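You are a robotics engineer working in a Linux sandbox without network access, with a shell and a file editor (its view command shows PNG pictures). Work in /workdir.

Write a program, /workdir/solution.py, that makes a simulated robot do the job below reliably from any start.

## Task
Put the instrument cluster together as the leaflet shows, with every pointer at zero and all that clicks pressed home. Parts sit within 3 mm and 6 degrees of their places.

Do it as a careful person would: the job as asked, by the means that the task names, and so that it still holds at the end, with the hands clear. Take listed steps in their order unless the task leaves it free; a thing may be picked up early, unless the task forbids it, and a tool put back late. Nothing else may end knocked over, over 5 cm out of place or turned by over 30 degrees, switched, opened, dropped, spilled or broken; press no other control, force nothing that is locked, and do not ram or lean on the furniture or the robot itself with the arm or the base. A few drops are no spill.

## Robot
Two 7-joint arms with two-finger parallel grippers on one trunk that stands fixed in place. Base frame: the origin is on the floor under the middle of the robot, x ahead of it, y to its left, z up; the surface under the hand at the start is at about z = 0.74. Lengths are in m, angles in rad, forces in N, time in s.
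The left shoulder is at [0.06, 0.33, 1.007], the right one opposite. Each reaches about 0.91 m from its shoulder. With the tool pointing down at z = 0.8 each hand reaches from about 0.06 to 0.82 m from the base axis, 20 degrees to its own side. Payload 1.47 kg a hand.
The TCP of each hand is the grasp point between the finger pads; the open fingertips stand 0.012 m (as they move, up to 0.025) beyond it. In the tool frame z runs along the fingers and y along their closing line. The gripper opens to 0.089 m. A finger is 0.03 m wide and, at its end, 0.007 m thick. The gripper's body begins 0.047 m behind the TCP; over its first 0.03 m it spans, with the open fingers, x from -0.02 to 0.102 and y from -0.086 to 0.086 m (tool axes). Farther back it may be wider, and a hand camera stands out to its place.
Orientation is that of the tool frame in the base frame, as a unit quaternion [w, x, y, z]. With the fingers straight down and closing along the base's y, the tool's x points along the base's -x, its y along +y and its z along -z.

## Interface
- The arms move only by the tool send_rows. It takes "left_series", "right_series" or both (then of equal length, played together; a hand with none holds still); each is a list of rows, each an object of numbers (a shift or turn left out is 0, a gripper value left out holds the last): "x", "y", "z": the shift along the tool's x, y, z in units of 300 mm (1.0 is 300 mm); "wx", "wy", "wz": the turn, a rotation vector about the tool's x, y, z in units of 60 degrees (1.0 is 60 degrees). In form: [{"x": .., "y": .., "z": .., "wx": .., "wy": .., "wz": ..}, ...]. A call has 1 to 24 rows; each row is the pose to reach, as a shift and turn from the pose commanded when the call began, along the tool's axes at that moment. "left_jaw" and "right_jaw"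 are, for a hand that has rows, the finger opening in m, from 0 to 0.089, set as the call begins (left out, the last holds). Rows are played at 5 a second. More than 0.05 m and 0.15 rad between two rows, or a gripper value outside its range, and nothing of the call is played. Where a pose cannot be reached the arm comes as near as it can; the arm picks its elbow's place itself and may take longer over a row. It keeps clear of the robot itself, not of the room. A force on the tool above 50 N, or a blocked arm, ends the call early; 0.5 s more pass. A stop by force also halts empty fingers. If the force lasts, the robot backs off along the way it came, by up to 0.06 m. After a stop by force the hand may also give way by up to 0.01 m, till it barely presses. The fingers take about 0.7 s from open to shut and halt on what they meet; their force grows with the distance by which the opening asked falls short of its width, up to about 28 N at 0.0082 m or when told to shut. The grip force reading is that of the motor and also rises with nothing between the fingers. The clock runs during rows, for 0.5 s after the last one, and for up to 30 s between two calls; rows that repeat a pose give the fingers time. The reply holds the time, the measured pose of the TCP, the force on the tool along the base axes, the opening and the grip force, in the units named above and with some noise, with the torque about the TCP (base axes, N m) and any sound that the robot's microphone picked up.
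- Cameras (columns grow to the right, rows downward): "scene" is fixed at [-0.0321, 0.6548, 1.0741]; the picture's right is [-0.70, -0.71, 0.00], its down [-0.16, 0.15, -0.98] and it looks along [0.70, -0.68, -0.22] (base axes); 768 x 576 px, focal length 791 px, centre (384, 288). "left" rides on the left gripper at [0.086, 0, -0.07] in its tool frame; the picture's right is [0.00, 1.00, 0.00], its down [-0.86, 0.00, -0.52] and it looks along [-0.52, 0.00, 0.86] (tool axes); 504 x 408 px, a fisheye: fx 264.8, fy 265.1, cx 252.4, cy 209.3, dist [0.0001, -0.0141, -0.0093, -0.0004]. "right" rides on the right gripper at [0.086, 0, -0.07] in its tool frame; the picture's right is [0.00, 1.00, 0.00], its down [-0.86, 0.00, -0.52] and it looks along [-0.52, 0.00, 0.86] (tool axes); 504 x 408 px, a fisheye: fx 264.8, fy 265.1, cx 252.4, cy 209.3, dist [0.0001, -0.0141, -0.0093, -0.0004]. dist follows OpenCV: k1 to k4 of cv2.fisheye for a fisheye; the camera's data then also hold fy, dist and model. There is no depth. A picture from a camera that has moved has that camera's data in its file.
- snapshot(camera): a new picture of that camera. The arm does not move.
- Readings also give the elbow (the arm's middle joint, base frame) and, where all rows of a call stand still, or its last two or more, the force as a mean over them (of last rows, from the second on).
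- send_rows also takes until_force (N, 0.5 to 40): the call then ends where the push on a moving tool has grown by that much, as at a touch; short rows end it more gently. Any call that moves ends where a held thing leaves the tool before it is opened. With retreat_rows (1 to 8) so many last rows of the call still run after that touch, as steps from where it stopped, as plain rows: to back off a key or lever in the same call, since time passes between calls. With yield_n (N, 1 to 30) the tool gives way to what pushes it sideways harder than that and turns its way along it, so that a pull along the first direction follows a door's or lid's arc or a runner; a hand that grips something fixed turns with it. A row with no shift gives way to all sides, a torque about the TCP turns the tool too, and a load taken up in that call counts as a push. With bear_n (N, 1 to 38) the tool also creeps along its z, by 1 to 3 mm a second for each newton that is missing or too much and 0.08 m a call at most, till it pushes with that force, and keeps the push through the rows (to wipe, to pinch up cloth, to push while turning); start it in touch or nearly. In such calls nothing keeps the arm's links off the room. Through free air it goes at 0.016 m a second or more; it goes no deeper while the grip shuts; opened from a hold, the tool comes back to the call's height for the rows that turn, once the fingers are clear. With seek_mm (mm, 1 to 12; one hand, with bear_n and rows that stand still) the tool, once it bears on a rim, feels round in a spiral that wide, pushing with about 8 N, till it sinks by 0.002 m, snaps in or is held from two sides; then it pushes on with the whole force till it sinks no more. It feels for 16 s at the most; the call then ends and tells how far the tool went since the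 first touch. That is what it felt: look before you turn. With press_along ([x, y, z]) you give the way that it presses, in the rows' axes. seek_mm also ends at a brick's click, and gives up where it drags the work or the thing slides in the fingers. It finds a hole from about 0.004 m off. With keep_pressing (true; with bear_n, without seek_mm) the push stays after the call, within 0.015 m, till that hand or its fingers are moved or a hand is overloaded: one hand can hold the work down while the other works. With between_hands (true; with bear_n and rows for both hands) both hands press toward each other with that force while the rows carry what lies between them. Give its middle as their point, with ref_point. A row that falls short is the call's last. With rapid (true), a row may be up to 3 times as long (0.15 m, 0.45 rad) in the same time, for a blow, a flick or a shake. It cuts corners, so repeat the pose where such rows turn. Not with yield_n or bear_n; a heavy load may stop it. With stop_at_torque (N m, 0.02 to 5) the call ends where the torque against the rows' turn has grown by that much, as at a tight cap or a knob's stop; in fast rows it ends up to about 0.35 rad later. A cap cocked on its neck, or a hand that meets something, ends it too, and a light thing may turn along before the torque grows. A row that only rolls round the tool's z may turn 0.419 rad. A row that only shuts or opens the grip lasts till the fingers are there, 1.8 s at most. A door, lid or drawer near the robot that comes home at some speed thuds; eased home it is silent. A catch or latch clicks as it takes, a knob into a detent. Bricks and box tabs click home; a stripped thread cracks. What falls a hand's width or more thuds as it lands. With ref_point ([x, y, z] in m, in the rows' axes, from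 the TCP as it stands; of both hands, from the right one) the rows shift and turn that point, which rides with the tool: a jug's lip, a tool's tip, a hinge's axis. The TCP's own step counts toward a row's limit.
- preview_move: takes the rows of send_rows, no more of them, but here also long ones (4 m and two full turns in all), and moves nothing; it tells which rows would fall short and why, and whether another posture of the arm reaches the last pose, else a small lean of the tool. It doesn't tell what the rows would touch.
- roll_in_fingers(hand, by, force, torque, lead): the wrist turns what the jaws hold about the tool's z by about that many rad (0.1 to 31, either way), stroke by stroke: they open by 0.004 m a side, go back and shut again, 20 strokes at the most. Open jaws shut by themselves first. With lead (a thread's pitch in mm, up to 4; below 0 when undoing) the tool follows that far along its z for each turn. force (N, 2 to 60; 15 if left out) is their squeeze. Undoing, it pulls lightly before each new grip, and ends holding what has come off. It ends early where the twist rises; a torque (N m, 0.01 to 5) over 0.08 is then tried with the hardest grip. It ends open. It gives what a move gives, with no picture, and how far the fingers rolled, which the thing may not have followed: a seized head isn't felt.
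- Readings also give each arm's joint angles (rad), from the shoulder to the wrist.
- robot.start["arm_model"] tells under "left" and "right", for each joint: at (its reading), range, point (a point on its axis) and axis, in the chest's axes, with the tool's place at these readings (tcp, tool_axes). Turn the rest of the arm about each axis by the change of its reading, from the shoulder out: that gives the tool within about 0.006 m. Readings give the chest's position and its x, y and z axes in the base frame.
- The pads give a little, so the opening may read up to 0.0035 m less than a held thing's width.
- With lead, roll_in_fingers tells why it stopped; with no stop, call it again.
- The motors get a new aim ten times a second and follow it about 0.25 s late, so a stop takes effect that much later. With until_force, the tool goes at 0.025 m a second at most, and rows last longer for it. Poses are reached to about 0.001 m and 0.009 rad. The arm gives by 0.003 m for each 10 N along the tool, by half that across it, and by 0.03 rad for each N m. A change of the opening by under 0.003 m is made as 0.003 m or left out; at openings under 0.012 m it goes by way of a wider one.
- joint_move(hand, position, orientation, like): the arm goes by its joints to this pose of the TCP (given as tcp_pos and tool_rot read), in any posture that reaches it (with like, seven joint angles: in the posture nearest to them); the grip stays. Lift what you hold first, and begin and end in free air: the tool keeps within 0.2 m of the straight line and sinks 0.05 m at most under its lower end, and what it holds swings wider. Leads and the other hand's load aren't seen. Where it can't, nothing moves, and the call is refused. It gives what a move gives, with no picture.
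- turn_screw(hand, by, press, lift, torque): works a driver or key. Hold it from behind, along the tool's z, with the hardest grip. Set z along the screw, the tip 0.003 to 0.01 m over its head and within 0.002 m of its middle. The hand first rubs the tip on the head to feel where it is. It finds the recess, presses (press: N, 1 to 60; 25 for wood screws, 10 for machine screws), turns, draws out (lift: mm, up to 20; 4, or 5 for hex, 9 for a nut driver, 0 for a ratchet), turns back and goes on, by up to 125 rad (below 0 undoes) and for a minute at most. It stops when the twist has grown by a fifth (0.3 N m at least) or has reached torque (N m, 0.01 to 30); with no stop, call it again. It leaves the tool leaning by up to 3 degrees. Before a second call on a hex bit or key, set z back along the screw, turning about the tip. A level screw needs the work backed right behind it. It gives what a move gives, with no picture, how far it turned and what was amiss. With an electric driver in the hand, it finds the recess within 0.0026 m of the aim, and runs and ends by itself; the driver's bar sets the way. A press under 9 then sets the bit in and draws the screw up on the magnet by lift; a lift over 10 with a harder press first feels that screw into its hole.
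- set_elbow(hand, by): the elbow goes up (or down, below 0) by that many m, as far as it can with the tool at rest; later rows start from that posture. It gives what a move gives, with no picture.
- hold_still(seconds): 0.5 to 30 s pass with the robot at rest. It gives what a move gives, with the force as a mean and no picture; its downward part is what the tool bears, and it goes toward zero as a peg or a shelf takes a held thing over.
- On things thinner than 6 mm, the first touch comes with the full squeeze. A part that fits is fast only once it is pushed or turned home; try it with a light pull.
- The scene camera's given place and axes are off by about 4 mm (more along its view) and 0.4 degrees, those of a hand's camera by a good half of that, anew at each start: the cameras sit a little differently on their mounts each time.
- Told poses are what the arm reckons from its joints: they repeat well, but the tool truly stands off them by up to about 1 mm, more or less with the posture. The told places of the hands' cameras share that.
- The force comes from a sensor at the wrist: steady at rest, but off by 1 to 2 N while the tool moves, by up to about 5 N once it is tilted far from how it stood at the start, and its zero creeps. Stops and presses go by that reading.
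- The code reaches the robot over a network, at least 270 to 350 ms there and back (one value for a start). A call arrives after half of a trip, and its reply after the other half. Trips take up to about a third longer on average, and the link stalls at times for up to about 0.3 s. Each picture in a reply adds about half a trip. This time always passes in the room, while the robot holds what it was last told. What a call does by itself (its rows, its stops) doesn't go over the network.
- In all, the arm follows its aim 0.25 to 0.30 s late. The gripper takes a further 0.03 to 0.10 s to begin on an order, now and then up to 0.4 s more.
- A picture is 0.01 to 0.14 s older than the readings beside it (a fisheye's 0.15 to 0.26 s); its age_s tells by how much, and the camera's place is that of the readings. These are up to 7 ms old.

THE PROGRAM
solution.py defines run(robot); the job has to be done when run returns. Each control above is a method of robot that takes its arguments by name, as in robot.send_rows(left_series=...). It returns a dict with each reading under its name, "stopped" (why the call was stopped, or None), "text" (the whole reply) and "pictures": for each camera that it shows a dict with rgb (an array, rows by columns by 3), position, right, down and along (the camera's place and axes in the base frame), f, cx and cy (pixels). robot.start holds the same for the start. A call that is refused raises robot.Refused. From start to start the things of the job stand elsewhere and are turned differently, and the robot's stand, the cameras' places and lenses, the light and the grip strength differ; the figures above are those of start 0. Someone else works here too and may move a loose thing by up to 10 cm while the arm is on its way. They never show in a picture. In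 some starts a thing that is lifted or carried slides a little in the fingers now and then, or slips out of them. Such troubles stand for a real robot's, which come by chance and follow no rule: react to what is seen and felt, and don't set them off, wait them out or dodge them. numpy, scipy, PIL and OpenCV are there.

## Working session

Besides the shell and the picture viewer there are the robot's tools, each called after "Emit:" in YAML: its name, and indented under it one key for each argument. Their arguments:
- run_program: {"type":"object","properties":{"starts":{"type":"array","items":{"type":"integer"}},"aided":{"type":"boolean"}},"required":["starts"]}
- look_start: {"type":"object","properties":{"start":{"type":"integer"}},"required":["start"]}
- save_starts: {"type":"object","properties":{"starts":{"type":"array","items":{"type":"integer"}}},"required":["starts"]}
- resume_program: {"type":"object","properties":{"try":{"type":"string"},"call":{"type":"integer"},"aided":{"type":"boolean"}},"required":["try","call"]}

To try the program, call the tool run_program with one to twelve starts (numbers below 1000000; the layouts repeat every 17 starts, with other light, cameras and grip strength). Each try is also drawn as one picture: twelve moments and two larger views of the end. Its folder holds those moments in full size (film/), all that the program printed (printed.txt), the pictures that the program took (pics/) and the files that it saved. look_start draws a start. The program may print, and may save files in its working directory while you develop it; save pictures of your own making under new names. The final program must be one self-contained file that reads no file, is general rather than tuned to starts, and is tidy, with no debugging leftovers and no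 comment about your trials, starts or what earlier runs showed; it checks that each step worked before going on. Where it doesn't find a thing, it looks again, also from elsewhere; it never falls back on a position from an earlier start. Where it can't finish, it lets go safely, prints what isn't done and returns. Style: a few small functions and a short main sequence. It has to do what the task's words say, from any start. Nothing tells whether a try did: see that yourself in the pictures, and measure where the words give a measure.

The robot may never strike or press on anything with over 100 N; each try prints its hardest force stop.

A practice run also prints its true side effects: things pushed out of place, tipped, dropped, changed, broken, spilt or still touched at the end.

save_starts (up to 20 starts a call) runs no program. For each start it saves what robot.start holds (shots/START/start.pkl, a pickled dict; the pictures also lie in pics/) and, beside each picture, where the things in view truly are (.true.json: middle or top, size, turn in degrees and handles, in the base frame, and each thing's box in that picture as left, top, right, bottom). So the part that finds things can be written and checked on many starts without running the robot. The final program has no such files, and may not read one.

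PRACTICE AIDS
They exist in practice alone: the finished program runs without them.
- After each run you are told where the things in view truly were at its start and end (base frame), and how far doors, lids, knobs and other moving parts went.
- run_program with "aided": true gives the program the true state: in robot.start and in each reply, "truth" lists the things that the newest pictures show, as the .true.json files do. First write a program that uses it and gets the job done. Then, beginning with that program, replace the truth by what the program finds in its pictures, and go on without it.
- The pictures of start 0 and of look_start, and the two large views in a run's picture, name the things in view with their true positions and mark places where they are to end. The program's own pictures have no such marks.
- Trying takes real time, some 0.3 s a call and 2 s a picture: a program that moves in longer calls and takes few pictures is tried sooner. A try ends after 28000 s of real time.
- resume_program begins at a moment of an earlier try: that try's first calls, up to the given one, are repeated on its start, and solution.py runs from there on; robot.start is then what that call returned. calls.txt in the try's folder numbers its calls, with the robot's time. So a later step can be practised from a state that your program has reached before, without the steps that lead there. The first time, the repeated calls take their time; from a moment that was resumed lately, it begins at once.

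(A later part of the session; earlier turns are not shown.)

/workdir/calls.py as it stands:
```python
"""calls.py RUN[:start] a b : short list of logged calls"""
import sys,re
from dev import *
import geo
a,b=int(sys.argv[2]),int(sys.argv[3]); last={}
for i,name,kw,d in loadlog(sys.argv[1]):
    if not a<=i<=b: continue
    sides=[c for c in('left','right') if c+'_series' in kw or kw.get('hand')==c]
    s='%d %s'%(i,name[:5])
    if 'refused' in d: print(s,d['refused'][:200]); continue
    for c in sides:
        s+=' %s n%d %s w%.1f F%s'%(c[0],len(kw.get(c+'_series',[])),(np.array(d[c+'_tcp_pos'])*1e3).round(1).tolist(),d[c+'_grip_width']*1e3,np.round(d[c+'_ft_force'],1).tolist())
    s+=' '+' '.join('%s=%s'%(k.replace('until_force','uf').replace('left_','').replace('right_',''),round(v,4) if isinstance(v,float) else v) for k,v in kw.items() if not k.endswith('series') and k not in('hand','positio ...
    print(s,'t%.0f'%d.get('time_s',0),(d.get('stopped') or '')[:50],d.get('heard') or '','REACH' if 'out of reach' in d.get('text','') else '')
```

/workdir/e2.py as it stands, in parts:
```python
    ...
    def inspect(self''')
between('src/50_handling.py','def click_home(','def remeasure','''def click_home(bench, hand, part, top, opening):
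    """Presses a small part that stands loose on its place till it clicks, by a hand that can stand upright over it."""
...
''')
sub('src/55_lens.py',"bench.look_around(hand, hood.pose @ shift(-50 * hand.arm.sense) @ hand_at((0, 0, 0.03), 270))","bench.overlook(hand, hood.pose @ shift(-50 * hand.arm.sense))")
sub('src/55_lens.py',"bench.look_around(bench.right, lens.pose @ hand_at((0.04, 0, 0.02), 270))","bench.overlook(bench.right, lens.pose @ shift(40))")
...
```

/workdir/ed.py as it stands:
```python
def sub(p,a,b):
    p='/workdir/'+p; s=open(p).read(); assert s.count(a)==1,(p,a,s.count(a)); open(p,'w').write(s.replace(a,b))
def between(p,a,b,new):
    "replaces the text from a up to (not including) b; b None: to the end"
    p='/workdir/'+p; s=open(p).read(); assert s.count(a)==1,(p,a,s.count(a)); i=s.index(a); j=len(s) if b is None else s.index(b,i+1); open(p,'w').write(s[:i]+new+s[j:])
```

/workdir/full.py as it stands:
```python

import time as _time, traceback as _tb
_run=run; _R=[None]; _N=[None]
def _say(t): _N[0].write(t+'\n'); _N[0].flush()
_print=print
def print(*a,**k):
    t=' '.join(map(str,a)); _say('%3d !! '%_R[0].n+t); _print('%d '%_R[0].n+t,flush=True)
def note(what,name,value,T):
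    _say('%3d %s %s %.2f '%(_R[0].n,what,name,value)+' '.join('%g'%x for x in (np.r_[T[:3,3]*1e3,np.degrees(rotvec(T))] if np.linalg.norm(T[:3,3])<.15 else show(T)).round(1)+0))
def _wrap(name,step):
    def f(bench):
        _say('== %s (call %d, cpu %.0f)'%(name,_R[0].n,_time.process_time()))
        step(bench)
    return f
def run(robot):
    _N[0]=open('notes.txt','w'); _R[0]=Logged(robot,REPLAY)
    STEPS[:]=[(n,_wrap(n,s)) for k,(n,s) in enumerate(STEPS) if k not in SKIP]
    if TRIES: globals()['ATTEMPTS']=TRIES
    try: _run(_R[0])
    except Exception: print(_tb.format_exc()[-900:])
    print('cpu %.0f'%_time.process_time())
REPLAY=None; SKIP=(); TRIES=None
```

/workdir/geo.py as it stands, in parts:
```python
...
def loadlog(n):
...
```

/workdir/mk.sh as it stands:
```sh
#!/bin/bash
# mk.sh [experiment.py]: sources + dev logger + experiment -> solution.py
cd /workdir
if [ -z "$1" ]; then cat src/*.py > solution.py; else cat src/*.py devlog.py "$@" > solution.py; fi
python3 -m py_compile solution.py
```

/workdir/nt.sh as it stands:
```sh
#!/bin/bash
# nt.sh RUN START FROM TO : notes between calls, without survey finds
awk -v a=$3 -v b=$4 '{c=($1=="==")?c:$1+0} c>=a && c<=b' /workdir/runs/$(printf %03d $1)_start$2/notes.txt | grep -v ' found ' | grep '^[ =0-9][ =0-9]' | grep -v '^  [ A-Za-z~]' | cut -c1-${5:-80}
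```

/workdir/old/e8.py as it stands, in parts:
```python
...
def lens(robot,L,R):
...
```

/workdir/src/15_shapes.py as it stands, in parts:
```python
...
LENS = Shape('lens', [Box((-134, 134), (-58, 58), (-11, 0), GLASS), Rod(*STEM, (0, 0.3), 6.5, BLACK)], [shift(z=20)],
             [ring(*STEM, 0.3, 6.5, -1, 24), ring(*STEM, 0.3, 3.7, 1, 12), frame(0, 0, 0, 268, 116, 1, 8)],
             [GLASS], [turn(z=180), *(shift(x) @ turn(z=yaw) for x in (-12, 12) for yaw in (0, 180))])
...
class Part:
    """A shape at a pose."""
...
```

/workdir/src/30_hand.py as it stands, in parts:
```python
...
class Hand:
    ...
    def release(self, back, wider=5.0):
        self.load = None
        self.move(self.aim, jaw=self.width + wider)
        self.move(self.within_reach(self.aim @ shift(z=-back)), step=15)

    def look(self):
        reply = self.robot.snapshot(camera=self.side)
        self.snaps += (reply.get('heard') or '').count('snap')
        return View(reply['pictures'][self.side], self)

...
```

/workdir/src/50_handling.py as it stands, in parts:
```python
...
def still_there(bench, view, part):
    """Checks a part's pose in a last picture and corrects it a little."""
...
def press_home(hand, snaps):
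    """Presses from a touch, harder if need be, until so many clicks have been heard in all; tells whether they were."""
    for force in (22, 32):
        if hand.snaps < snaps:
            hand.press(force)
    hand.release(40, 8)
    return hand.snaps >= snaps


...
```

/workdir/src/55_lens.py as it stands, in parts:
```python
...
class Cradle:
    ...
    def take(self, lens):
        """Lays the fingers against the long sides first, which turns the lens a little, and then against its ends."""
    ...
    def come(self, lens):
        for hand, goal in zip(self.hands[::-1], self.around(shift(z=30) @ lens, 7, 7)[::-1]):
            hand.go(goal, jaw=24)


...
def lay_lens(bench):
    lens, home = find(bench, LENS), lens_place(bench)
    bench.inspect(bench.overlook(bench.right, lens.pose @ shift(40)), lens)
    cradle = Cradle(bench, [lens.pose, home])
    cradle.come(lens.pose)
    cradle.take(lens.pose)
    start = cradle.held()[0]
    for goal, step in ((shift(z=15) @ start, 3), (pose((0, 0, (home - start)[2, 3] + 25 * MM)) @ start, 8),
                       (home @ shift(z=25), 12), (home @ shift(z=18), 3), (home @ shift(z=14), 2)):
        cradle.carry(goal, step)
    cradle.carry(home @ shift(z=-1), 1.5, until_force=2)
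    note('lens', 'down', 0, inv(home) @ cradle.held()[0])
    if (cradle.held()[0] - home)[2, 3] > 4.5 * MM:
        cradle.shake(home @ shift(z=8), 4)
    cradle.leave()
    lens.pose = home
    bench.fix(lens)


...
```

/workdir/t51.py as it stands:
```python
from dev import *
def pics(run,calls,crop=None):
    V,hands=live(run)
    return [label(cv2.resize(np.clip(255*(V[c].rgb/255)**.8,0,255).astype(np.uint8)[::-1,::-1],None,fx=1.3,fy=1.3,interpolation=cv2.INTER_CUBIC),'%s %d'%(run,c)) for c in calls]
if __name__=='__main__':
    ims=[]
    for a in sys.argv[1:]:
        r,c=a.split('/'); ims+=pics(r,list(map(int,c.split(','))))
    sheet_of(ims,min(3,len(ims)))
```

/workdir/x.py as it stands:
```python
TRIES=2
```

```bash
cd /workdir && cat > t57.py <<'E'
from geo import loadlog
import glob,re,collections
for d in sorted(glob.glob('runs/02[4-9]_start*')+glob.glob('runs/03*_start*')):
    r,s=re.findall(r'\d+',d); L=loadlog('%d:%s'%(int(r),s))
    for i,n,k,x in L:
        st=x.get('stopped')
        if st and 'as much as was asked' not in st: print(d,i,n,st[:130])
E
python3 t57.py; grep -H "still" runs/02[78]_start*/notes.txt | awk '{q=$(NF-6); if (q<0.2) print}' | cut -c1-70
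```

```text
runs/025_start1 324 send_rows stopped in row 4 (left hand): the force on the tool passed its limit at 50 N (the readings are from after the stop); the commanded
runs/026_start1 221 send_rows stopped in row 2 (left hand): the held thing left the tool; the commanded pose is now the measured one
runs/026_start1 535 send_rows stopped in row 20 (right hand): the force on the tool passed its limit at 50 N (the readings are from after the stop); the command
runs/026_start1 538 send_rows stopped in row 4 (right hand): the force on the tool passed its limit at 50 N (the readings are from after the stop); the commande
runs/026_start1 621 send_rows stopped in row 15 (right hand): the arm was blocked (forearm on something outside); the commanded pose is now the measured one
runs/026_start3 227 send_rows stopped in row 19 (right hand): the arm was blocked (forearm on something outside); the commanded pose is now the measured one
runs/028_start16 620 send_rows stopped in row 3 (left hand): the held thing left the tool; the commanded pose is now the measured one
runs/027_start3/notes.txt:247 still lamp 0.05 0 0 0 0 0 0
runs/027_start7/notes.txt:104 still display 0.09 0 0 0 0.1 -0.7 0
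runs/027_start8/notes.txt:338 still lamp 0.09 0.3 0 0.7 0 0.1 0
runs/028_start13/notes.txt:286 still lamp 0.03 0 0 0 0 0 0
runs/028_start14/notes.txt:151 still lamp 0.10 -0.5 0 -0.9 0 -0.2 0
runs/028_start18/notes.txt:168 still lamp 0.03 0 0 0.1 0 0 0
runs/028_start23/notes.txt:153 still lamp 0.05 -0.6 0 0.3 0 -0.5 0
```

```bash
cd /workdir && python3 calls.py 28:16 606 630 | cut -c1-170; ./nt.sh 28 16 590 650; python3 calls.py 26:1 214 224 | cut -c1-170
```

```text
606 send_ l n2 [452.3, -133.8, 815.7] w15.5 F[-0.1, -0.6, -0.4] uf=4 t1079   
607 send_ l n5 [452.4, -134.1, 807.8] w15.5 F[-0.4, -0.6, -0.9] uf=4 t1081   
608 send_ l n2 [452.3, -134.1, 807.9] w10.8 F[-0.4, -0.6, -0.8] jaw=0.0 t1082   
609 send_ l n3 [452.4, -134.0, 807.9] w10.8 F[-0.1, -0.5, -1.0]  t1084   
610 send_ l n2 [452.4, -134.1, 807.9] w15.5 F[0.2, -0.8, -0.9] jaw=0.0158 t1085   
611 send_ l n3 [452.6, -134.1, 830.1] w15.5 F[-0.2, -0.2, -0.7]  t1086   
612 snaps camera=left t0   
613 send_ l n4 [452.3, -134.0, 829.1] w0.0 F[-0.1, -0.1, -0.6] jaw=0.0 t1089   
614 send_ l n2 [452.3, -134.0, 826.0] w0.0 F[0.1, -0.7, -0.5] uf=4 t1090   
615 send_ l n3 [452.7, -134.2, 821.8] w0.0 F[-0.2, -0.6, -0.5] uf=4 t1092   
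616 send_ l n8 [452.5, -133.4, 813.3] w0.0 F[0.1, -0.4, 0.3] uf=2.0 t1094 stopped in row 6 (left hand): the force on the too  
617 send_ l n16 [452.3, -133.1, 812.2] w0.0 F[-0.7, 0.4, 1.5] uf=22 t1098 stopped in row 14 (left hand): the force on the to snap 
618 send_ l n2 [451.6, -133.9, 812.2] w0.0 F[0.1, 0.1, 1.7]  t1099   
619 send_ l n2 [452.0, -133.7, 812.2] w10.8 F[-0.5, 0.2, -1.0] jaw=0.008 t1101   
620 send_ l n4 [452.9, -134.5, 839.2] w7.1 F[0.1, -0.3, -0.5]  t1102 stopped in row 3 (left hand): the held thing left   
621 send_ l n2 [452.9, -134.8, 839.0] w30.0 F[-0.3, -0.3, -0.8] jaw=0.03 t1104   
622 snaps camera=left t0   
623 send_ l n1 [451.6, -133.7, 873.1] w30.0 F[-0.2, -0.2, -1.1]  t1106   
624 joint l n0 [393.3, 499.7, 945.2] w30.0 F[-0.4, -0.6, -0.7]  t1109   
625 send_ l n2 [393.3, 499.7, 945.1] w30.0 F[-0.5, -0.4, -0.7]  t1110   
626 send_ r n1 [393.7, -499.8, 944.6] w60.1 F[-0.3, -0.8, 0.2] jaw=0.06 t1112   
627 joint r n0 [440.9, 42.2, 881.2] w60.1 F[-0.3, -0.8, 0.2]  t1116   
628 send_ r n2 [442.0, 41.2, 881.3] w60.1 F[-0.7, -0.7, 0.2]  t1118   
629 snaps camera=right t0   
630 send_ r n6 [360.4, 41.8, 881.4] w60.1 F[-0.2, -1.0, 0.3] jaw=0.06 t1120   
595 in hand short pointer 0.40 -0.4 0 0 0 0 -0.8
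595 remeasure dial plate 0.53 0.7 0.7 0.8 0 0 -0.2
595 spindle  0.00 -0.1 -0.1 4.5 0 0 0
598 touch short pointer -0.53 449.4 -137.8 813.4 -45.9 179.9
601 over  3.20 -0.1 -0.1 3.2 -0.1 0 0
604 needle short pointer 0.54 0.5 -1 0.1 0 0 -9.6
612 needle short pointer 0.62 0.3 -1 0 0 0 -2
612 plan left 1.25 452.4 -134 813.2 -45.1 180
616 top  0.06 452.4 -134 813.2 -45.1 180
622 needle short pointer 0.59 -0.8 -0.2 -0.2 0 0 -2.5
== hood (call 622, cpu 199)
622 plan right 1.25 397.2 -455 783.6 -72 179.6
631 remeasure housing 0.86 0.5 0.2 0 0 0 0
631 plan right 1.25 397.2 -455 783.6 -72 179.6
637 inspect hood 0.81 445.9 -438 769.4 -72 0.2
637 plan right 1.25 397 -454 783.3 108 179.8
641 still hood 0.71 1.4 0.1 0.9 0 0 0
648 in hand hood 0.98 0.1 -0.2 0.8 -0.5 -0.5 0
214 send_ l n5 [527.8, 228.7, 850.4] w59.5 F[0.4, 0.5, -0.1] jaw=0.06 t476   
215 snaps camera=left t0   
216 send_ l n7 [605.9, 208.2, 801.4] w15.3 F[0.3, 0.3, -0.1] jaw=0.0155 t480   
217 snaps camera=left t0   
218 send_ l n3 [607.3, 207.5, 792.3] w15.3 F[0.1, 0.3, 0.2] uf=4 t482   
219 send_ l n3 [606.4, 207.3, 788.7] w15.3 F[-0.1, 0.4, -0.2] uf=4 t483   
220 send_ l n9 [605.5, 208.0, 775.0] w15.3 F[0.1, 0.5, -0.1] uf=4 t486   
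221 send_ l n2 [605.4, 208.0, 775.1] w0.0 F[0.1, 0.4, -0.1] jaw=0.0 t487 stopped in row 2 (left hand): the held thing left   
222 send_ l n2 [605.5, 207.9, 775.1] w15.0 F[0.3, 0.4, -0.1] jaw=0.0153 t489   
223 send_ l n4 [605.1, 207.7, 815.0] w15.0 F[0.0, 0.4, -0.1]  t490   
224 send_ l n3 [605.7, 208.2, 874.8] w15.0 F[0.0, 0.5, -0.2]  t492   
```

```bash
cd /workdir && cat > e_.py <<'E'
from ed import *
sub('src/50_handling.py',"    hand.release(40, 8)\n    return hand.snaps","    hand.release(40, 16 - hand.width)\n    return hand.snaps")
sub('src/55_lens.py',"""    cradle.come(lens.pose)
    cradle.take(lens.pose)
""","""    cradle.come(lens.pose)
    still_there(bench, bench.right.look(), Part(LENS, lens.pose))
    cradle.take(lens.pose)
""")
E
python3 e_.py; echo "TRIES=3" > x.py; ./mk.sh full.py x.py
```

```text
(no output)
```

Emit:
run_program:
  starts: [31,26,28,30,36,20,24,40,35,17,22,25]
  aided: true

```text
start 31: the program ran to its end; ended at 1910 s after 1042 calls; force stops 3, the hardest at 52 N; side effects: none; picture: runs/029_start31/film.png
truly, at the start (base frame, m): cluster circuit board middle [0.753, -0.03, 0.786], turned -90.0 degrees; dial plate middle [0.753, 0.255, 0.763], turned -90.0 degrees; blue dial lamp middle [0.869, 0.188, 0.746], turned -82.0 degrees; blue dial lamp middle [0.513, 0.221, 0.754], turned -38.0 degrees; blue dial lamp middle [0.841, 0.054, 0.746], turned 172.0 degrees; blue dial lamp middle [0.708, 0.212, 0.754], turned -171.0 degrees; mileage display middle [0.629, 0.39, 0.756], turned 85.0 degrees; long orange pointer middle [0.594, 0.179, 0.759], turned -90.0 degrees; long orange pointer middle [0.594, 0.287, 0.759], turned -90.0 degrees; short orange pointer middle [0.6, 0.227, 0.759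], turned -90.0 degrees; short orange pointer middle [0.6, 0.335, 0.759], turned -90.0 degrees; black cluster hood middle [0.613, -0.398, 0.759], turned 101.0 degrees; clear cluster lens middle [0.75, -0.374, 0.763], turned -84.0 degrees; red trip button middle [0.555, 0.329, 0.754], turned 96.0 degrees; cluster housing middle [0.603, -0.03, 0.763], turned -90.0 degrees; wide blue kit board middle [0.665, 0.108, 0.75], turned -90.0 degrees
truly, at the end (base frame, m): cluster circuit board middle [0.604, -0.03, 0.782], turned -90.0 degrees; dial plate middle [0.604, -0.03, 0.773], turned -90.0 degrees; mileage display middle [0.571, -0.03, 0.763], turned -89.0 degrees; long orange pointer middle [0.602, -0.07, 0.783], turned -90.0 degrees; long orange pointer middle [0.602, 0.026, 0.783], turned -90.0 degrees; short orange pointer middle [0.6, -0.133, 0.783], turned -89.0 degrees; short orange pointer middle [0.6, 0.077, 0.783], turned -89.0 degrees; black cluster hood middle [0.604, -0.029, 0.785], turned 90.0 degrees; clear cluster lens middle [0.75, -0.374, 0.763], turned -84.0 degrees; red trip button middle [0.555, 0.329, 0.754], turned 96.0 degrees; small blue kit board middle [0.67, -0.382, 0.753], turned -84.0 degrees
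840 lens: the lens is not between the hands
958 catches of the lens: the lens did not click twice
998 catches of the lens: the lens did not click twice
1038 catches of the lens: the lens did not click twice
1042 Not done: catches of the lens, button
1042 cpu 314

start 26: the program ran to its end; ended at 1376 s after 759 calls; force stops 0; side effects: none; picture: runs/029_start26/film.png
truly, at the start (base frame, m): cluster circuit board middle [0.653, -0.08, 0.786], turned -90.0 degrees; dial plate middle [0.653, 0.205, 0.763], turned -90.0 degrees; blue dial lamp middle [0.734, 0.101, 0.746], turned -128.0 degrees; blue dial lamp middle [0.43, 0.086, 0.754], turned -29.0 degrees; blue dial lamp middle [0.747, 0.042, 0.746], turned -18.0 degrees; blue dial lamp middle [0.734, 0.131, 0.746], turned -4.0 degrees; mileage display middle [0.448, 0.354, 0.748], turned 173.0 degrees; long orange pointer middle [0.494, 0.129, 0.759], turned -90.0 degrees; long orange pointer middle [0.494, 0.237, 0.759], turned -90.0 degrees; short orange pointer middle [0.5, 0.177, 0.759], turned -90.0 degrees; short orange pointer middle [0.5, 0.285, 0.759], turned -90.0 degrees; black cluster hood middle [0.479, -0.436, 0.759], turned 99.0 degrees; clear cluster lens middle [0.655, -0.405, 0.763], turned -94.0 degrees; red trip button middle [0.427, -0.004, 0.754], turned -1.0 degrees; cluster housing middle [0.503, -0.08, 0.763], turned -90.0 degrees; wide blue kit board middle [0.565, 0.058, 0.75], turned -90.0 degrees
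truly, at the end (base frame, m): cluster circuit board middle [0.503, -0.081, 0.782], turned -90.0 degrees; dial plate middle [0.503, -0.081, 0.773], turned -90.0 degrees; mileage display middle [0.47, -0.081, 0.763], turned -91.0 degrees; long orange pointer middle [0.5, -0.12, 0.783], turned -88.0 degrees; long orange pointer middle [0.501, -0.024, 0.783], turned -92.0 degrees; short orange pointer middle [0.498, -0.183, 0.783], turned -88.0 degrees; black cluster hood middle [0.503, -0.08, 0.784], turned 90.0 degrees; clear cluster lens middle [0.503, -0.08, 0.792], turned -90.0 degrees; red trip button middle [0.467, -0.189, 0.807], turned -111.0 degrees; small blue kit board middle [0.575, -0.4, 0.753], turned -94.0 degrees
759 The cluster is put together.
759 cpu 129

start 28: the program ran to its end; ended at 1558 s after 979 calls; force stops 0; side effects: none; picture: runs/029_start28/film.png
truly, at the start (base frame, m): cluster circuit board middle [0.653, 0.02, 0.786], turned -90.0 degrees; dial plate middle [0.657, 0.387, 0.759], turned 105.0 degrees; blue dial lamp middle [0.515, 0.169, 0.754], turned -94.0 degrees; blue dial lamp middle [0.424, 0.325, 0.754], turned 1.0 degrees; blue dial lamp middle [0.748, 0.131, 0.746], turned 62.0 degrees; blue dial lamp middle [0.439, 0.371, 0.754], turned 40.0 degrees; mileage display middle [0.411, 0.424, 0.756], turned 141.0 degrees; long orange pointer middle [0.494, 0.229, 0.759], turned -90.0 degrees; long orange pointer middle [0.494, 0.337, 0.759], turned -90.0 degrees; short orange pointer middle [0.5, 0.277, 0.759], turned -90.0 degrees; short orange pointer middle [0.5, 0.385, 0.759], turned -90.0 degrees; black cluster hood middle [0.516, -0.286, 0.759], turned -90.0 degrees; clear cluster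 lens middle [0.664, -0.286, 0.763], turned -90.0 degrees; red trip button middle [0.734, 0.226, 0.746], turned 169.0 degrees; cluster housing middle [0.503, 0.02, 0.763], turned -90.0 degrees; wide blue kit board middle [0.565, 0.158, 0.75], turned -90.0 degrees
truly, at the end (base frame, m): cluster circuit board middle [0.503, 0.019, 0.782], turned -90.0 degrees; dial plate middle [0.503, 0.019, 0.773], turned -90.0 degrees; mileage display middle [0.47, 0.019, 0.763], turned -90.0 degrees; long orange pointer middle [0.501, -0.02, 0.783], turned -91.0 degrees; long orange pointer middle [0.5, 0.076, 0.783], turned -89.0 degrees; short orange pointer middle [0.499, -0.083, 0.783], turned -88.0 degrees; short orange pointer middle [0.498, 0.127, 0.783], turned -89.0 degrees; black cluster hood middle [0.503, 0.02, 0.784], turned -90.0 degrees; clear cluster lens middle [0.503, 0.02, 0.792], turned -90.0 degrees; red trip button middle [0.467, -0.081, 0.804], turned 79.0 degrees; small blue kit board middle [0.584, -0.286, 0.753], turned -90.0 degrees; return label middle [0.75, 0.76, 0.815], turned -90.0 degrees; label feeder middle [0.776, 0.76, 0.777], turned -90.0 degrees; wide blue kit board middle [0.565, 0.158, 0.75], turned -90.0 degrees
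701 button: the button did not click
839 button: no button is to be seen
977 button: no button is to be seen
979 Not done: button
979 cpu 164

start 30: the program ran to its end; ended at 1289 s after 760 calls; force stops 0; side effects: none; picture: runs/029_start30/film.png
truly, at the start (base frame, m): cluster circuit board middle [0.653, -0.03, 0.786], turned -90.0 degrees; dial plate middle [0.72, 0.316, 0.759], turned 43.0 degrees; blue dial lamp middle [0.742, 0.026, 0.746], turned -3.0 degrees; blue dial lamp middle [0.432, 0.255, 0.754], turned 32.0 degrees; blue dial lamp middle [0.412, 0.134, 0.754], turned -73.0 degrees; blue dial lamp middle [0.472, 0.332, 0.754], turned 17.0 degrees; mileage display middle [0.421, 0.39, 0.756], turned -92.0 degrees; long orange pointer middle [0.494, 0.179, 0.759], turned -90.0 degrees; long orange pointer middle [0.494, 0.287, 0.759], turned -90.0 degrees; short orange pointer middle [0.5, 0.227, 0.759], turned -90.0 degrees; short orange pointer middle [0.5, 0.335, 0.759], turned -90.0 degrees; black cluster hood middle [0.489, -0.449, 0.759], turned 78.0 degrees; clear cluster lens middle [0.648, -0.358, 0.763], turned -93.0 degrees; red trip button middle [0.444, 0.124, 0.754], turned -170.0 degrees; cluster housing middle [0.503, -0.03, 0.763], turned -90.0 degrees; wide blue kit board middle [0.565, 0.108, 0.75], turned -90.0 degrees
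truly, at the end (base frame, m): cluster circuit board middle [0.503, -0.029, 0.782], turned -90.0 degrees; dial plate middle [0.503, -0.03, 0.773], turned -90.0 degrees; mileage display middle [0.47, -0.029, 0.763], turned -90.0 degrees; long orange pointer middle [0.501, 0.027, 0.783], turned -90.0 degrees; long orange pointer middle [0.501, -0.069, 0.783], turned -89.0 degrees; short orange pointer middle [0.499, -0.131, 0.783], turned -91.0 degrees; short orange pointer middle [0.499, 0.079, 0.783], turned -91.0 degrees; black cluster hood middle [0.503, -0.03, 0.784], turned 90.0 degrees; clear cluster lens middle [0.503, -0.03, 0.792], turned -90.0 degrees; red trip button middle [0.467, -0.137, 0.807], turned 102.0 degrees; small blue kit board middle [0.569, -0.354, 0.753], turned -93.0 degrees; return label middle [0.75, 0.71, 0.815], turned -90.0 degrees
760 The cluster is put together.
760 cpu 123

start 36: the program ran to its end; ended at 1298 s after 756 calls; force stops 0; side effects: none; picture: runs/029_start36/film.png
truly, at the start (base frame, m): cluster circuit board middle [0.703, -0.03, 0.786], turned -90.0 degrees; dial plate middle [0.749, 0.304, 0.759], turned 15.0 degrees; blue dial lamp middle [0.581, 0.306, 0.754], turned -21.0 degrees; blue dial lamp middle [0.481, 0.053, 0.754], turned -37.0 degrees; blue dial lamp middle [0.484, 0.154, 0.754], turned -111.0 degrees; blue dial lamp middle [0.427, 0.248, 0.746], turned -124.0 degrees; mileage display middle [0.505, 0.379, 0.756], turned -51.0 degrees; long orange pointer middle [0.544, 0.179, 0.759], turned -90.0 degrees; long orange pointer middle [0.544, 0.287, 0.759], turned -90.0 degrees; short orange pointer middle [0.55, 0.227, 0.759], turned -90.0 degrees; short orange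 pointer middle [0.55, 0.335, 0.759], turned -90.0 degrees; black cluster hood middle [0.545, -0.377, 0.759], turned -80.0 degrees; clear cluster lens middle [0.691, -0.351, 0.763], turned -80.0 degrees; red trip button middle [0.627, 0.141, 0.754], turned 156.0 degrees; cluster housing middle [0.553, -0.03, 0.763], turned -90.0 degrees; wide blue kit board middle [0.615, 0.108, 0.75], turned -90.0 degrees
truly, at the end (base frame, m): cluster circuit board middle [0.552, -0.031, 0.782], turned -90.0 degrees; dial plate middle [0.552, -0.031, 0.773], turned -90.0 degrees; mileage display middle [0.519, -0.031, 0.763], turned -90.0 degrees; long orange pointer middle [0.549, -0.07, 0.783], turned -90.0 degrees; long orange pointer middle [0.549, 0.026, 0.783], turned -90.0 degrees; short orange pointer middle [0.547, -0.133, 0.783], turned -91.0 degrees; black cluster hood middle [0.552, -0.03, 0.784], turned -90.0 degrees; clear cluster lens middle [0.552, -0.03, 0.792], turned -90.0 degrees; red trip button middle [0.516, -0.139, 0.807], turned 26.0 degrees; small blue kit board middle [0.612, -0.365, 0.753], turned -80.0 degrees
756 The cluster is put together.
756 cpu 131

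start 20: the program ran to its end; ended at 1034 s after 549 calls; force stops 0; side effects: none; picture: runs/029_start20/film.png
truly, at the start (base frame, m): cluster circuit board middle [0.603, 0.02, 0.786], turned -90.0 degrees; dial plate middle [0.603, 0.305, 0.763], turned -90.0 degrees; blue dial lamp middle [0.486, 0.197, 0.754], turned -3.0 degrees; blue dial lamp middle [0.706, 0.236, 0.746], turned -56.0 degrees; blue dial lamp middle [0.534, 0.293, 0.754], turned -40.0 degrees; blue dial lamp middle [0.53, 0.054, 0.754], turned 32.0 degrees; mileage display middle [0.416, 0.402, 0.756], turned -61.0 degrees; long orange pointer middle [0.444, 0.229, 0.759], turned -90.0 degrees; long orange pointer middle [0.444, 0.337, 0.759], turned -90.0 degrees; short orange pointer middle [0.45, 0.277, 0.759], turned -90.0 degrees; short orange pointer middle [0.45, 0.385, 0.759], turned -90.0 degrees; black cluster hood middle [0.447, -0.323, 0.759], turned -86.0 degrees; clear cluster lens middle [0.594, -0.313, 0.763], turned -86.0 degrees; red trip button middle [0.68, 0.147, 0.746], turned -93.0 degrees; cluster housing middle [0.453, 0.02, 0.763], turned -90.0 degrees; wide blue kit board middle [0.515, 0.158, 0.75], turned -90.0 degrees
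truly, at the end (base frame, m): cluster circuit board middle [0.452, 0.021, 0.782], turned -90.0 degrees; dial plate middle [0.592, 0.277, 0.763], turned -90.0 degrees; blue dial lamp middle [0.479, 0.042, 0.763], turned -179.0 degrees; blue dial lamp middle [0.479, 0.0, 0.763], turned 149.0 degrees; blue dial lamp middle [0.535, 0.294, 0.754], turned 54.0 degrees; blue dial lamp middle [0.423, 0.1, 0.763], turned -19.0 degrees; mileage display middle [0.419, 0.021, 0.763], turned -89.0 degrees; long orange pointer middle [0.444, 0.228, 0.759], turned -88.0 degrees; long orange pointer middle [0.444, 0.337, 0.759], turned -90.0 degrees; short orange pointer middle [0.45, 0.277, 0.759], turned -90.0 degrees; short orange pointer middle [0.45, 0.385, 0.759], turned -90.0 degrees; black cluster hood middle [0.447, -0.323, 0.759], turned -86.0 degrees; clear cluster lens middle [0.594, -0.313, 0.763], turned -86.0 degrees; red trip button middle [0.68, 0.147, 0.746], turned -93.0 degrees; small blue kit board middle [0.514, -0.319, 0.753], turned -86.0 degrees; wide blue kit board middle [0.515, 0.158, 0.75], turned -90.0 degrees
238 lamp: the lamp could not be taken
465 lamp: the lamp cannot be reached
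505 lamp: the lamp cannot be reached
545 lamp: the lamp cannot be reached
549 Not done: lamp, dial plate, pointer, pointer, pointer, pointer, hood, lens, catches of the lens, button
549 cpu 262

start 24: the program ran to its end; ended at 371 s after 182 calls; force stops 0; side effects: none; picture: runs/029_start24/film.png
truly, at the start (base frame, m): cluster circuit board middle [0.603, -0.08, 0.786], turned -90.0 degrees; dial plate middle [0.684, 0.259, 0.759], turned 20.0 degrees; blue dial lamp middle [0.372, 0.037, 0.754], turned -124.0 degrees; blue dial lamp middle [0.648, 0.112, 0.754], turned -91.0 degrees; blue dial lamp middle [0.37, 0.085, 0.754], turned -8.0 degrees; blue dial lamp middle [0.413, 0.289, 0.754], turned 3.0 degrees; mileage display middle [0.465, 0.349, 0.754], turned -112.0 degrees; long orange pointer middle [0.444, 0.129, 0.759], turned -90.0 degrees; long orange pointer middle [0.444, 0.237, 0.759], turned -90.0 degrees; short orange pointer middle [0.45, 0.177, 0.759], turned -90.0 degrees; short orange pointer middle [0.45, 0.285, 0.759], turned -90.0 degrees; black cluster hood middle [0.424, -0.519, 0.759], turned 88.0 degrees; clear cluster lens middle [0.593, -0.403, 0.763], turned -81.0 degrees; red trip button middle [0.494, 0.102, 0.754], turned 171.0 degrees; wide blue kit board middle [0.515, 0.058, 0.75], turned -90.0 degrees; cluster housing middle [0.453, -0.08, 0.763], turned -90.0 degrees
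truly, at the end (base frame, m): cluster circuit board middle [0.453, -0.08, 0.782], turned -90.0 degrees; dial plate middle [0.684, 0.259, 0.759], turned 20.0 degrees; blue dial lamp middle [0.372, 0.037, 0.754], turned -124.0 degrees; blue dial lamp middle [0.648, 0.112, 0.754], turned -91.0 degrees; blue dial lamp middle [0.37, 0.085, 0.754], turned -8.0 degrees; blue dial lamp middle [0.413, 0.289, 0.754], turned 3.0 degrees; mileage display middle [0.465, 0.349, 0.754], turned -112.0 degrees; long orange pointer middle [0.444, 0.129, 0.759], turned -90.0 degrees; long orange pointer middle [0.444, 0.237, 0.759], turned -90.0 degrees; short orange pointer middle [0.45, 0.177, 0.759], turned -90.0 degrees; short orange pointer middle [0.45, 0.285, 0.759], turned -90.0 degrees; black cluster hood middle [0.424, -0.519, 0.759], turned 88.0 degrees; clear cluster lens middle [0.593, -0.403, 0.763], turned -81.0 degrees; red trip button middle [0.494, 0.102, 0.754], turned 171.0 degrees; small blue kit board middle [0.514, -0.416, 0.753], turned -81.0 degrees
98 display: the display cannot be reached
138 display: the display cannot be reached
178 display: the display cannot be reached
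182 Not done: display, lamp, lamp, lamp, lamp, dial plate, pointer, pointer, pointer, pointer, hood, lens, catches of the lens, button
182 cpu 226

start 40: the program ran to its end; ended at 1326 s after 751 calls; force stops 0; side effects: none; picture: runs/029_start40/film.png
truly, at the start (base frame, m): cluster circuit board middle [0.553, -0.08, 0.786], turned -90.0 degrees; dial plate middle [0.606, 0.267, 0.759], turned 42.0 degrees; blue dial lamp middle [0.648, -0.036, 0.746], turned 150.0 degrees; blue dial lamp middle [0.351, 0.262, 0.754], turned 19.0 degrees; blue dial lamp middle [0.315, 0.168, 0.754], turned -71.0 degrees; blue dial lamp middle [0.633, 0.082, 0.746], turned 62.0 degrees; mileage display middle [0.397, 0.317, 0.756], turned -164.0 degrees; long orange pointer middle [0.394, 0.129, 0.759], turned -90.0 degrees; long orange pointer middle [0.394, 0.237, 0.759], turned -90.0 degrees; short orange pointer middle [0.4, 0.177, 0.759], turned -90.0 degrees; short orange pointer middle [0.4, 0.285, 0.759], turned -90.0 degrees; black cluster hood middle [0.334, -0.46, 0.758], turned 87.0 degrees; clear cluster lens middle [0.545, -0.385, 0.763], turned -90.0 degrees; red trip button middle [0.34, 0.083, 0.754], turned 104.0 degrees; cluster housing middle [0.403, -0.08, 0.763], turned -90.0 degrees; wide blue kit board middle [0.465, 0.058, 0.75], turned -90.0 degrees
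truly, at the end (base frame, m): cluster circuit board middle [0.403, -0.079, 0.782], turned -90.0 degrees; dial plate middle [0.402, -0.079, 0.773], turned -90.0 degrees; mileage display middle [0.37, -0.079, 0.763], turned -91.0 degrees; long orange pointer middle [0.4, -0.118, 0.783], turned -90.0 degrees; long orange pointer middle [0.401, -0.022, 0.783], turned -90.0 degrees; short orange pointer middle [0.399, 0.029, 0.783], turned -89.0 degrees; short orange pointer middle [0.397, -0.181, 0.783], turned -90.0 degrees; black cluster hood middle [0.403, -0.079, 0.784], turned 90.0 degrees; clear cluster lens middle [0.403, -0.079, 0.792], turned -90.0 degrees; red trip button middle [0.366, -0.187, 0.807], turned 14.0 degrees; small blue kit board middle [0.465, -0.385, 0.753], turned -90.0 degrees
260 lamp: the lamp is no longer there
751 The cluster is put together.
751 cpu 171

start 35: the program ran to its end; ended at 1828 s after 1043 calls; force stops 0; side effects: none; picture: runs/029_start35/film.png
truly, at the start (base frame, m): cluster circuit board middle [0.653, 0.02, 0.786], turned -90.0 degrees; dial plate middle [0.727, 0.319, 0.759], turned 1.0 degrees; blue dial lamp middle [0.553, 0.2, 0.754], turned 11.0 degrees; blue dial lamp middle [0.528, 0.296, 0.754], turned -91.0 degrees; blue dial lamp middle [0.446, 0.245, 0.754], turned -42.0 degrees; blue dial lamp middle [0.413, 0.266, 0.754], turned -146.0 degrees; mileage display middle [0.601, 0.409, 0.756], turned -105.0 degrees; long orange pointer middle [0.494, 0.229, 0.759], turned -90.0 degrees; long orange pointer middle [0.494, 0.337, 0.759], turned -90.0 degrees; short orange pointer middle [0.5, 0.277, 0.759], turned -90.0 degrees; short orange pointer middle [0.5, 0.385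, 0.759], turned -90.0 degrees; black cluster hood middle [0.504, -0.302, 0.759], turned -97.0 degrees; clear cluster lens middle [0.651, -0.32, 0.763], turned -97.0 degrees; red trip button middle [0.404, 0.079, 0.746], turned 120.0 degrees; cluster housing middle [0.503, 0.02, 0.763], turned -90.0 degrees; small blue kit board middle [0.572, -0.311, 0.753], turned -97.0 degrees
truly, at the end (base frame, m): cluster circuit board middle [0.503, 0.02, 0.782], turned -90.0 degrees; dial plate middle [0.502, 0.02, 0.773], turned -90.0 degrees; mileage display middle [0.47, 0.02, 0.763], turned -91.0 degrees; long orange pointer middle [0.5, -0.019, 0.783], turned -89.0 degrees; long orange pointer middle [0.5, 0.077, 0.783], turned -89.0 degrees; short orange pointer middle [0.497, 0.128, 0.783], turned -89.0 degrees; short orange pointer middle [0.498, -0.082, 0.783], turned -90.0 degrees; black cluster hood middle [0.503, 0.02, 0.784], turned -90.0 degrees; clear cluster lens middle [0.503, 0.02, 0.792], turned -90.0 degrees; red trip button middle [0.467, -0.088, 0.807], turned 70.0 degrees; small blue kit board middle [0.572, -0.311, 0.753], turned -97.0 degrees; wide blue kit board middle [0.565, 0.158, 0.75], turned -90.0 degrees
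126 display: the display slipped
288 display: the display did not go in
974 button: the dial plate is not where it was
1043 The cluster is put together.
1043 cpu 247

start 17: the program ran to its end; ended at 1262 s after 720 calls; force stops 0; side effects: none; picture: runs/029_start17/film.png
truly, at the start (base frame, m): cluster circuit board middle [0.653, -0.08, 0.786], turned -90.0 degrees; dial plate middle [0.653, 0.205, 0.763], turned -90.0 degrees; blue dial lamp middle [0.532, 0.091, 0.754], turned -98.0 degrees; blue dial lamp middle [0.728, 0.155, 0.746], turned -29.0 degrees; blue dial lamp middle [0.73, 0.202, 0.746], turned -60.0 degrees; blue dial lamp middle [0.734, 0.271, 0.746], turned -10.0 degrees; mileage display middle [0.534, 0.339, 0.756], turned 18.0 degrees; long orange pointer middle [0.494, 0.129, 0.759], turned -90.0 degrees; long orange pointer middle [0.494, 0.237, 0.759], turned -90.0 degrees; short orange pointer middle [0.5, 0.177, 0.759], turned -90.0 degrees; short orange pointer middle [0.5, 0.285, 0.759], turned -90.0 degrees; black cluster hood middle [0.487, -0.408, 0.759], turned -96.0 degrees; clear cluster lens middle [0.634, -0.424, 0.763], turned -96.0 degrees; red trip button middle [0.42, -0.009, 0.754], turned -32.0 degrees; cluster housing middle [0.503, -0.08, 0.763], turned -90.0 degrees; small blue kit board middle [0.554, -0.415, 0.753], turned -96.0 degrees
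truly, at the end (base frame, m): cluster circuit board middle [0.502, -0.08, 0.782], turned -90.0 degrees; dial plate middle [0.502, -0.08, 0.773], turned -90.0 degrees; mileage display middle [0.469, -0.08, 0.763], turned -90.0 degrees; long orange pointer middle [0.499, -0.119, 0.783], turned -90.0 degrees; long orange pointer middle [0.499, -0.024, 0.783], turned -88.0 degrees; short orange pointer middle [0.497, 0.028, 0.783], turned -89.0 degrees; short orange pointer middle [0.497, -0.182, 0.783], turned -90.0 degrees; black cluster hood middle [0.503, -0.079, 0.784], turned -90.0 degrees; clear cluster lens middle [0.503, -0.079, 0.792], turned -90.0 degrees; red trip button middle [0.466, -0.188, 0.807], turned -123.0 degrees; small blue kit board middle [0.554, -0.415, 0.753], turned -96.0 degrees
720 The cluster is put together.
720 cpu 127

start 22: the program ran to its end; ended at 1220 s after 719 calls; force stops 0; side effects: none; picture: runs/029_start22/film.png
truly, at the start (base frame, m): cluster circuit board middle [0.603, 0.02, 0.786], turned -90.0 degrees; dial plate middle [0.603, 0.305, 0.763], turned -90.0 degrees; blue dial lamp middle [0.73, 0.283, 0.746], turned 31.0 degrees; blue dial lamp middle [0.474, 0.171, 0.754], turned -160.0 degrees; blue dial lamp middle [0.698, 0.108, 0.746], turned -13.0 degrees; blue dial lamp middle [0.681, 0.237, 0.746], turned 9.0 degrees; mileage display middle [0.424, 0.42, 0.756], turned -160.0 degrees; long orange pointer middle [0.444, 0.229, 0.759], turned -90.0 degrees; long orange pointer middle [0.444, 0.337, 0.759], turned -90.0 degrees; short orange pointer middle [0.45, 0.277, 0.759], turned -90.0 degrees; short orange pointer middle [0.45, 0.385, 0.759], turned -90.0 degrees;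 black cluster hood middle [0.416, -0.316, 0.759], turned -87.0 degrees; clear cluster lens middle [0.618, -0.308, 0.763], turned -89.0 degrees; red trip button middle [0.385, 0.286, 0.754], turned 159.0 degrees; cluster housing middle [0.453, 0.02, 0.763], turned -90.0 degrees; wide blue kit board middle [0.515, 0.158, 0.75], turned -90.0 degrees
truly, at the end (base frame, m): cluster circuit board middle [0.452, 0.021, 0.782], turned -90.0 degrees; dial plate middle [0.452, 0.021, 0.773], turned -90.0 degrees; mileage display middle [0.419, 0.021, 0.763], turned -90.0 degrees; long orange pointer middle [0.45, -0.018, 0.783], turned -91.0 degrees; long orange pointer middle [0.45, 0.078, 0.783], turned -90.0 degrees; short orange pointer middle [0.447, -0.081, 0.783], turned -90.0 degrees; short orange pointer middle [0.448, 0.129, 0.783], turned -91.0 degrees; black cluster hood middle [0.453, 0.021, 0.784], turned -90.0 degrees; clear cluster lens middle [0.453, 0.021, 0.792], turned -90.0 degrees; red trip button middle [0.416, -0.087, 0.807], turned 68.0 degrees; small blue kit board middle [0.538, -0.309, 0.753], turned -89.0 degrees; wide blue kit board middle [0.515, 0.158, 0.75], turned -90.0 degrees
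719 The cluster is put together.
719 cpu 123

start 25: the program ran to its end; ended at 1526 s after 877 calls; force stops 0; side effects: none; picture: runs/029_start25/film.png
truly, at the start (base frame, m): cluster circuit board middle [0.603, -0.03, 0.786], turned -90.0 degrees; dial plate middle [0.626, 0.279, 0.759], turned 77.0 degrees; blue dial lamp middle [0.391, 0.218, 0.754], turned 70.0 degrees; blue dial lamp middle [0.378, 0.084, 0.754], turned 21.0 degrees; blue dial lamp middle [0.566, 0.116, 0.754], turned -78.0 degrees; blue dial lamp middle [0.481, 0.293, 0.755], turned 151.0 degrees; mileage display middle [0.37, 0.354, 0.756], turned 145.0 degrees; long orange pointer middle [0.444, 0.179, 0.759], turned -90.0 degrees; long orange pointer middle [0.444, 0.287, 0.759], turned -90.0 degrees; short orange pointer middle [0.45, 0.227, 0.759], turned -90.0 degrees; short orange pointer middle [0.45, 0.335, 0.759], turned -90.0 degrees; black cluster hood middle [0.385, -0.37, 0.759], turned 85.0 degrees; clear cluster lens middle [0.607, -0.379, 0.763], turned -95.0 degrees; red trip button middle [0.364, 0.265, 0.754], turned -31.0 degrees; cluster housing middle [0.453, -0.03, 0.763], turned -90.0 degrees; small blue kit board middle [0.527, -0.372, 0.753], turned -95.0 degrees
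truly, at the end (base frame, m): cluster circuit board middle [0.453, -0.029, 0.782], turned -90.0 degrees; dial plate middle [0.453, -0.029, 0.773], turned -90.0 degrees; mileage display middle [0.42, -0.028, 0.763], turned -90.0 degrees; long orange pointer middle [0.451, -0.068, 0.783], turned -89.0 degrees; long orange pointer middle [0.451, 0.028, 0.783], turned -90.0 degrees; short orange pointer middle [0.449, -0.131, 0.783], turned -90.0 degrees; short orange pointer middle [0.449, 0.079, 0.783], turned -92.0 degrees; black cluster hood middle [0.453, -0.029, 0.784], turned 90.0 degrees; clear cluster lens middle [0.453, -0.029, 0.792], turned -90.0 degrees; red trip button middle [0.417, -0.136, 0.807], turned -121.0 degrees; small blue kit board middle [0.527, -0.372, 0.753], turned -95.0 degrees; label feeder middle [0.726, 0.71, 0.777], turned -90.0 degrees
198 display: the display did not go in
877 The cluster is put together.
877 cpu 174
```

```bash
cd /workdir; ./nt.sh 29 31 805 962; python3 calls.py 29:31 826 842 | cut -c1-200; grep -h "still lens" runs/029_start*/notes.txt
```

```text
811 remeasure hood 1.00 0.4 -1.1 -1.2 0 0 -0.3
817 inspect lens 0.59 748.8 -374.1 766.1 -84.7 0
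824 still lens 0.23 0 0 0 0 0 0
827 carry 7.5 -0.28 749.1 -374.3 766.2 -84.6 0
828 carry 6.3 0.81 749 -374.3 767.2 -84.5 0
829 carry 6.0 1.28 749.3 -374.5 767.2 -84.5 0
830 carry 4.2 -0.25 749.2 -374.5 781.1 -84.5 0
831 carry 3.6 -0.16 749.5 -374.1 822.2 -84.5 0
832 carry 2.7 -0.22 727.9 -325.7 822.6 -85.4 0
833 carry 1.5 -0.05 706.7 -276.6 822.2 -86.2 0
834 carry 0.4 -0.02 685.9 -227.3 822.2 -87 0
835 carry -0.4 -0.16 664.4 -178.8 822.2 -87.9 0
836 carry -1.7 -0.00 643.2 -128.9 821.6 -88.6 0
837 carry -2.5 0.01 622.2 -80.4 822.3 -89.6 0
838 carry -3.6 -0.13 601.4 -31.1 822.5 -90.3 0
839 carry -4.2 0.14 600.9 -30.6 814.7 -90.2 0
840 carry -5.2 -0.08 601 -31.9 811.2 -90.5 0
840 !! lens: the lens is not between the hands
== lens (call 846, cpu 303)
880 remeasure hood 1.00 -0.9 1.3 1.3 0 0 0.2
888 remeasure hood 1.00 0.7 -1.1 -1.1 0 0 -0.2
894 inspect lens 0.59 748.7 -374.3 765.7 -84.6 0
901 still lens 0.23 0 0 0 0 0 0
904 carry 8.3 -0.24 748.2 -374.3 766.4 -83.8 0
905 carry 7.2 0.36 748.4 -373.9 766.8 -83.7 0
906 carry 6.4 1.30 747.8 -374.3 766.7 -83.6 0
907 carry 5.3 0.00 748.1 -374.1 781.3 -83.7 0
908 carry 4.4 0.02 747.9 -374.6 822.4 -83.5 0
909 carry 3.4 0.06 726.7 -325.6 821.9 -84.4 0
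910 carry 2.3 0.07 706.2 -276.4 822.2 -85.4 0
911 carry 1.3 -0.22 685.3 -227 821.6 -86.4 0
912 carry 0.4 -0.02 664.4 -178.2 822.4 -87.2 0
913 carry -0.5 0.04 643.5 -128.9 822.3 -88.3 0
914 carry -1.5 -0.09 622.4 -79.7 822.3 -89.4 0
915 carry -2.5 0.07 601.9 -31 821.7 -90.5 0
916 carry -3.6 0.01 601.6 -30.9 815.3 -90.2 0
917 carry -4.9 0.23 601 -30.5 811.3 -90.4 0
918 lens down 0.00 0.4 0.1 3.7 0 0 0.3
== catches of the lens (call 919, cpu 313)
928 top  -5.27 601.4 -30.7 822.5 -0.4 180
940 top  -4.67 602.1 69.3 822.5 -0.4 180
952 top  -5.67 600.8 -130.7 822.5 -0.4 180
958 !! catches of the lens: the lens did not click twice
== catches of the lens (call 962, cpu 313)
826 send_ l n10 [665.5, -230.2, 777.9] w24.5 F[0.9, 0.1, 1.5] r n10 [820.8, -506.6, 786.7] w24.0 F[0.1, 0.2, 0.0] uf=4 t1486 stopped in row 5 (left hand): the force on the too  
827 send_ l n20 [664.6, -230.9, 777.9] w24.5 F[0.5, -0.2, 1.5] r n20 [820.6, -506.6, 786.8] w24.0 F[-0.1, 0.1, 0.1] uf=2 t1488 stopped in row 2 (left hand): the force on the too  
828 send_ l n3 [664.9, -232.1, 777.7] w24.5 F[-0.7, 1.1, 3.4] r n3 [820.1, -505.6, 789.0] w24.0 F[0.1, -0.3, 0.2]  t1489   
829 send_ l n3 [665.2, -232.7, 777.7] w24.5 F[-1.4, 2.0, 4.1] r n3 [820.2, -505.5, 789.0] w24.0 F[0.1, -0.1, 0.1]  t1491   
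830 send_ l n7 [666.0, -234.2, 791.4] w24.5 F[0.4, -0.2, 0.6] r n7 [819.2, -503.9, 803.2] w24.0 F[0.1, 0.2, 0.3]  t1493   
831 send_ l n7 [666.5, -234.4, 832.8] w24.5 F[0.3, -0.1, 0.7] r n7 [819.4, -502.9, 843.9] w24.0 F[0.0, 0.1, 0.1]  t1495   
832 send_ l n6 [647.7, -185.4, 833.0] w24.5 F[0.3, -0.4, 0.9] r n6 [795.3, -455.0, 844.7] w24.0 F[0.1, 0.0, 0.3]  t1498   
833 send_ l n6 [629.0, -136.3, 833.0] w24.5 F[0.3, -0.1, 0.7] r n6 [771.7, -405.6, 843.9] w24.0 F[0.1, -0.1, 0.3]  t1500   
834 send_ l n6 [610.6, -87.0, 833.2] w24.5 F[0.5, -0.1, 0.7] r n6 [748.6, -356.3, 843.8] w24.0 F[0.2, -0.2, 0.0]  t1502   
835 send_ l n6 [591.7, -37.9, 832.9] w24.5 F[0.3, -0.2, 0.7] r n6 [724.7, -308.0, 843.8] w24.0 F[0.4, 0.2, 0.1]  t1504   
836 send_ l n6 [572.7, 11.6, 832.5] w24.5 F[0.2, -0.1, 0.7] r n6 [701.4, -257.7, 843.0] w24.0 F[0.4, 0.0, 0.2]  t1506   
837 send_ l n6 [554.5, 60.5, 833.2] w24.5 F[0.5, -0.2, 0.8] r n6 [677.8, -209.4, 843.8] w24.0 F[0.1, -0.4, 0.1]  t1508   
838 send_ l n6 [535.9, 109.7, 832.7] w24.5 F[0.3, -0.1, 0.9] r n6 [654.9, -159.8, 844.7] w24.0 F[0.1, 0.1, 0.1]  t1510   
839 send_ l n4 [535.3, 109.4, 826.0] w24.5 F[0.5, 0.1, 1.0] r n4 [654.6, -158.6, 835.8] w24.0 F[0.3, -0.3, 0.4]  t1512   
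840 send_ l n4 [536.5, 107.7, 821.9] w24.5 F[0.5, 0.0, 1.0] r n4 [653.5, -159.3, 832.9] w24.0 F[0.3, 0.1, 0.0]  t1514   
841 send_ l n3 [536.9, 107.7, 874.9] w24.5 F[0.4, 0.1, 0.8]  t1516   
842 send_ r n3 [653.8, -158.3, 875.4] w24.0 F[0.0, -0.1, -0.1]  t1517   
655 still lens 0.16 0 0 0 0 0 0
654 still lens 0.16 0 0 0 0 0 0
812 still lens 0.16 0 0 0 0 0 0
695 still lens 0.17 0 0 0 0 0 0
631 still lens 0.16 0 0 0 0 0 0
696 still lens 0.16 0 0 0 0 0 0
824 still lens 0.23 0 0 0 0 0 0
901 still lens 0.23 0 0 0 0 0 0
923 still lens 0.16 0 0 0 0 0 0
692 still lens 0.19 0 0 0 0 0 0
687 still lens 0.14 0 0 0 0 0 0
```

```bash
cd /workdir && python3 t51.py 29:31/815,817,824 29:17/655,631 2>&1 | tail -1; python3 t51.py 29:31/817,824,901; python3 calls.py 29:31 818 828 | cut -c1-230; ls runs/029_start31/film
```

```text
KeyError: 631
818 send_ r n1 [686.4, -459.4, 875.5] w24.0 F[0.0, -0.1, -0.8] jaw=0.024 t1471   
819 joint r n0 [810.6, -503.7, 874.7] w24.0 F[-0.1, 0.2, -0.2]  t1473   
820 send_ r n4 [823.6, -505.9, 818.5] w24.0 F[-0.1, -0.1, -0.1]  t1474   
821 send_ l n1 [392.9, 499.8, 944.4] w24.5 F[0.3, -0.1, 0.8] jaw=0.024 t1476   
822 joint l n0 [660.1, -231.2, 874.4] w24.5 F[0.4, 0.2, 1.2]  t1479   
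823 send_ l n4 [660.9, -230.2, 806.9] w24.5 F[0.4, 0.0, 0.9]  t1481   
824 snaps camera=right t0   
825 send_ l n8 [660.0, -231.4, 778.0] w24.5 F[0.1, 0.0, 1.2] r n8 [823.8, -506.5, 787.8] w24.0 F[0.1, 0.1, 0.0] uf=4 t1484   
826 send_ l n10 [665.5, -230.2, 777.9] w24.5 F[0.9, 0.1, 1.5] r n10 [820.8, -506.6, 786.7] w24.0 F[0.1, 0.2, 0.0] uf=4 t1486 stopped in row 5 (left hand): the force on the too  
827 send_ l n20 [664.6, -230.9, 777.9] w24.5 F[0.5, -0.2, 1.5] r n20 [820.6, -506.6, 786.8] w24.0 F[-0.1, 0.1, 0.1] uf=2 t1488 stopped in row 2 (left hand): the force on the too  
828 send_ l n3 [664.9, -232.1, 777.7] w24.5 F[-0.7, 1.1, 3.4] r n3 [820.1, -505.6, 789.0] w24.0 F[0.1, -0.3, 0.2]  t1489   
00_0s.png
01_49s.png
02_85s.png
03_181s.png
04_284s.png
05_437s.png
06_607s.png
07_892s.png
08_1100s.png
09_1355s.png
10_1583s.png
11_1910s.png
```

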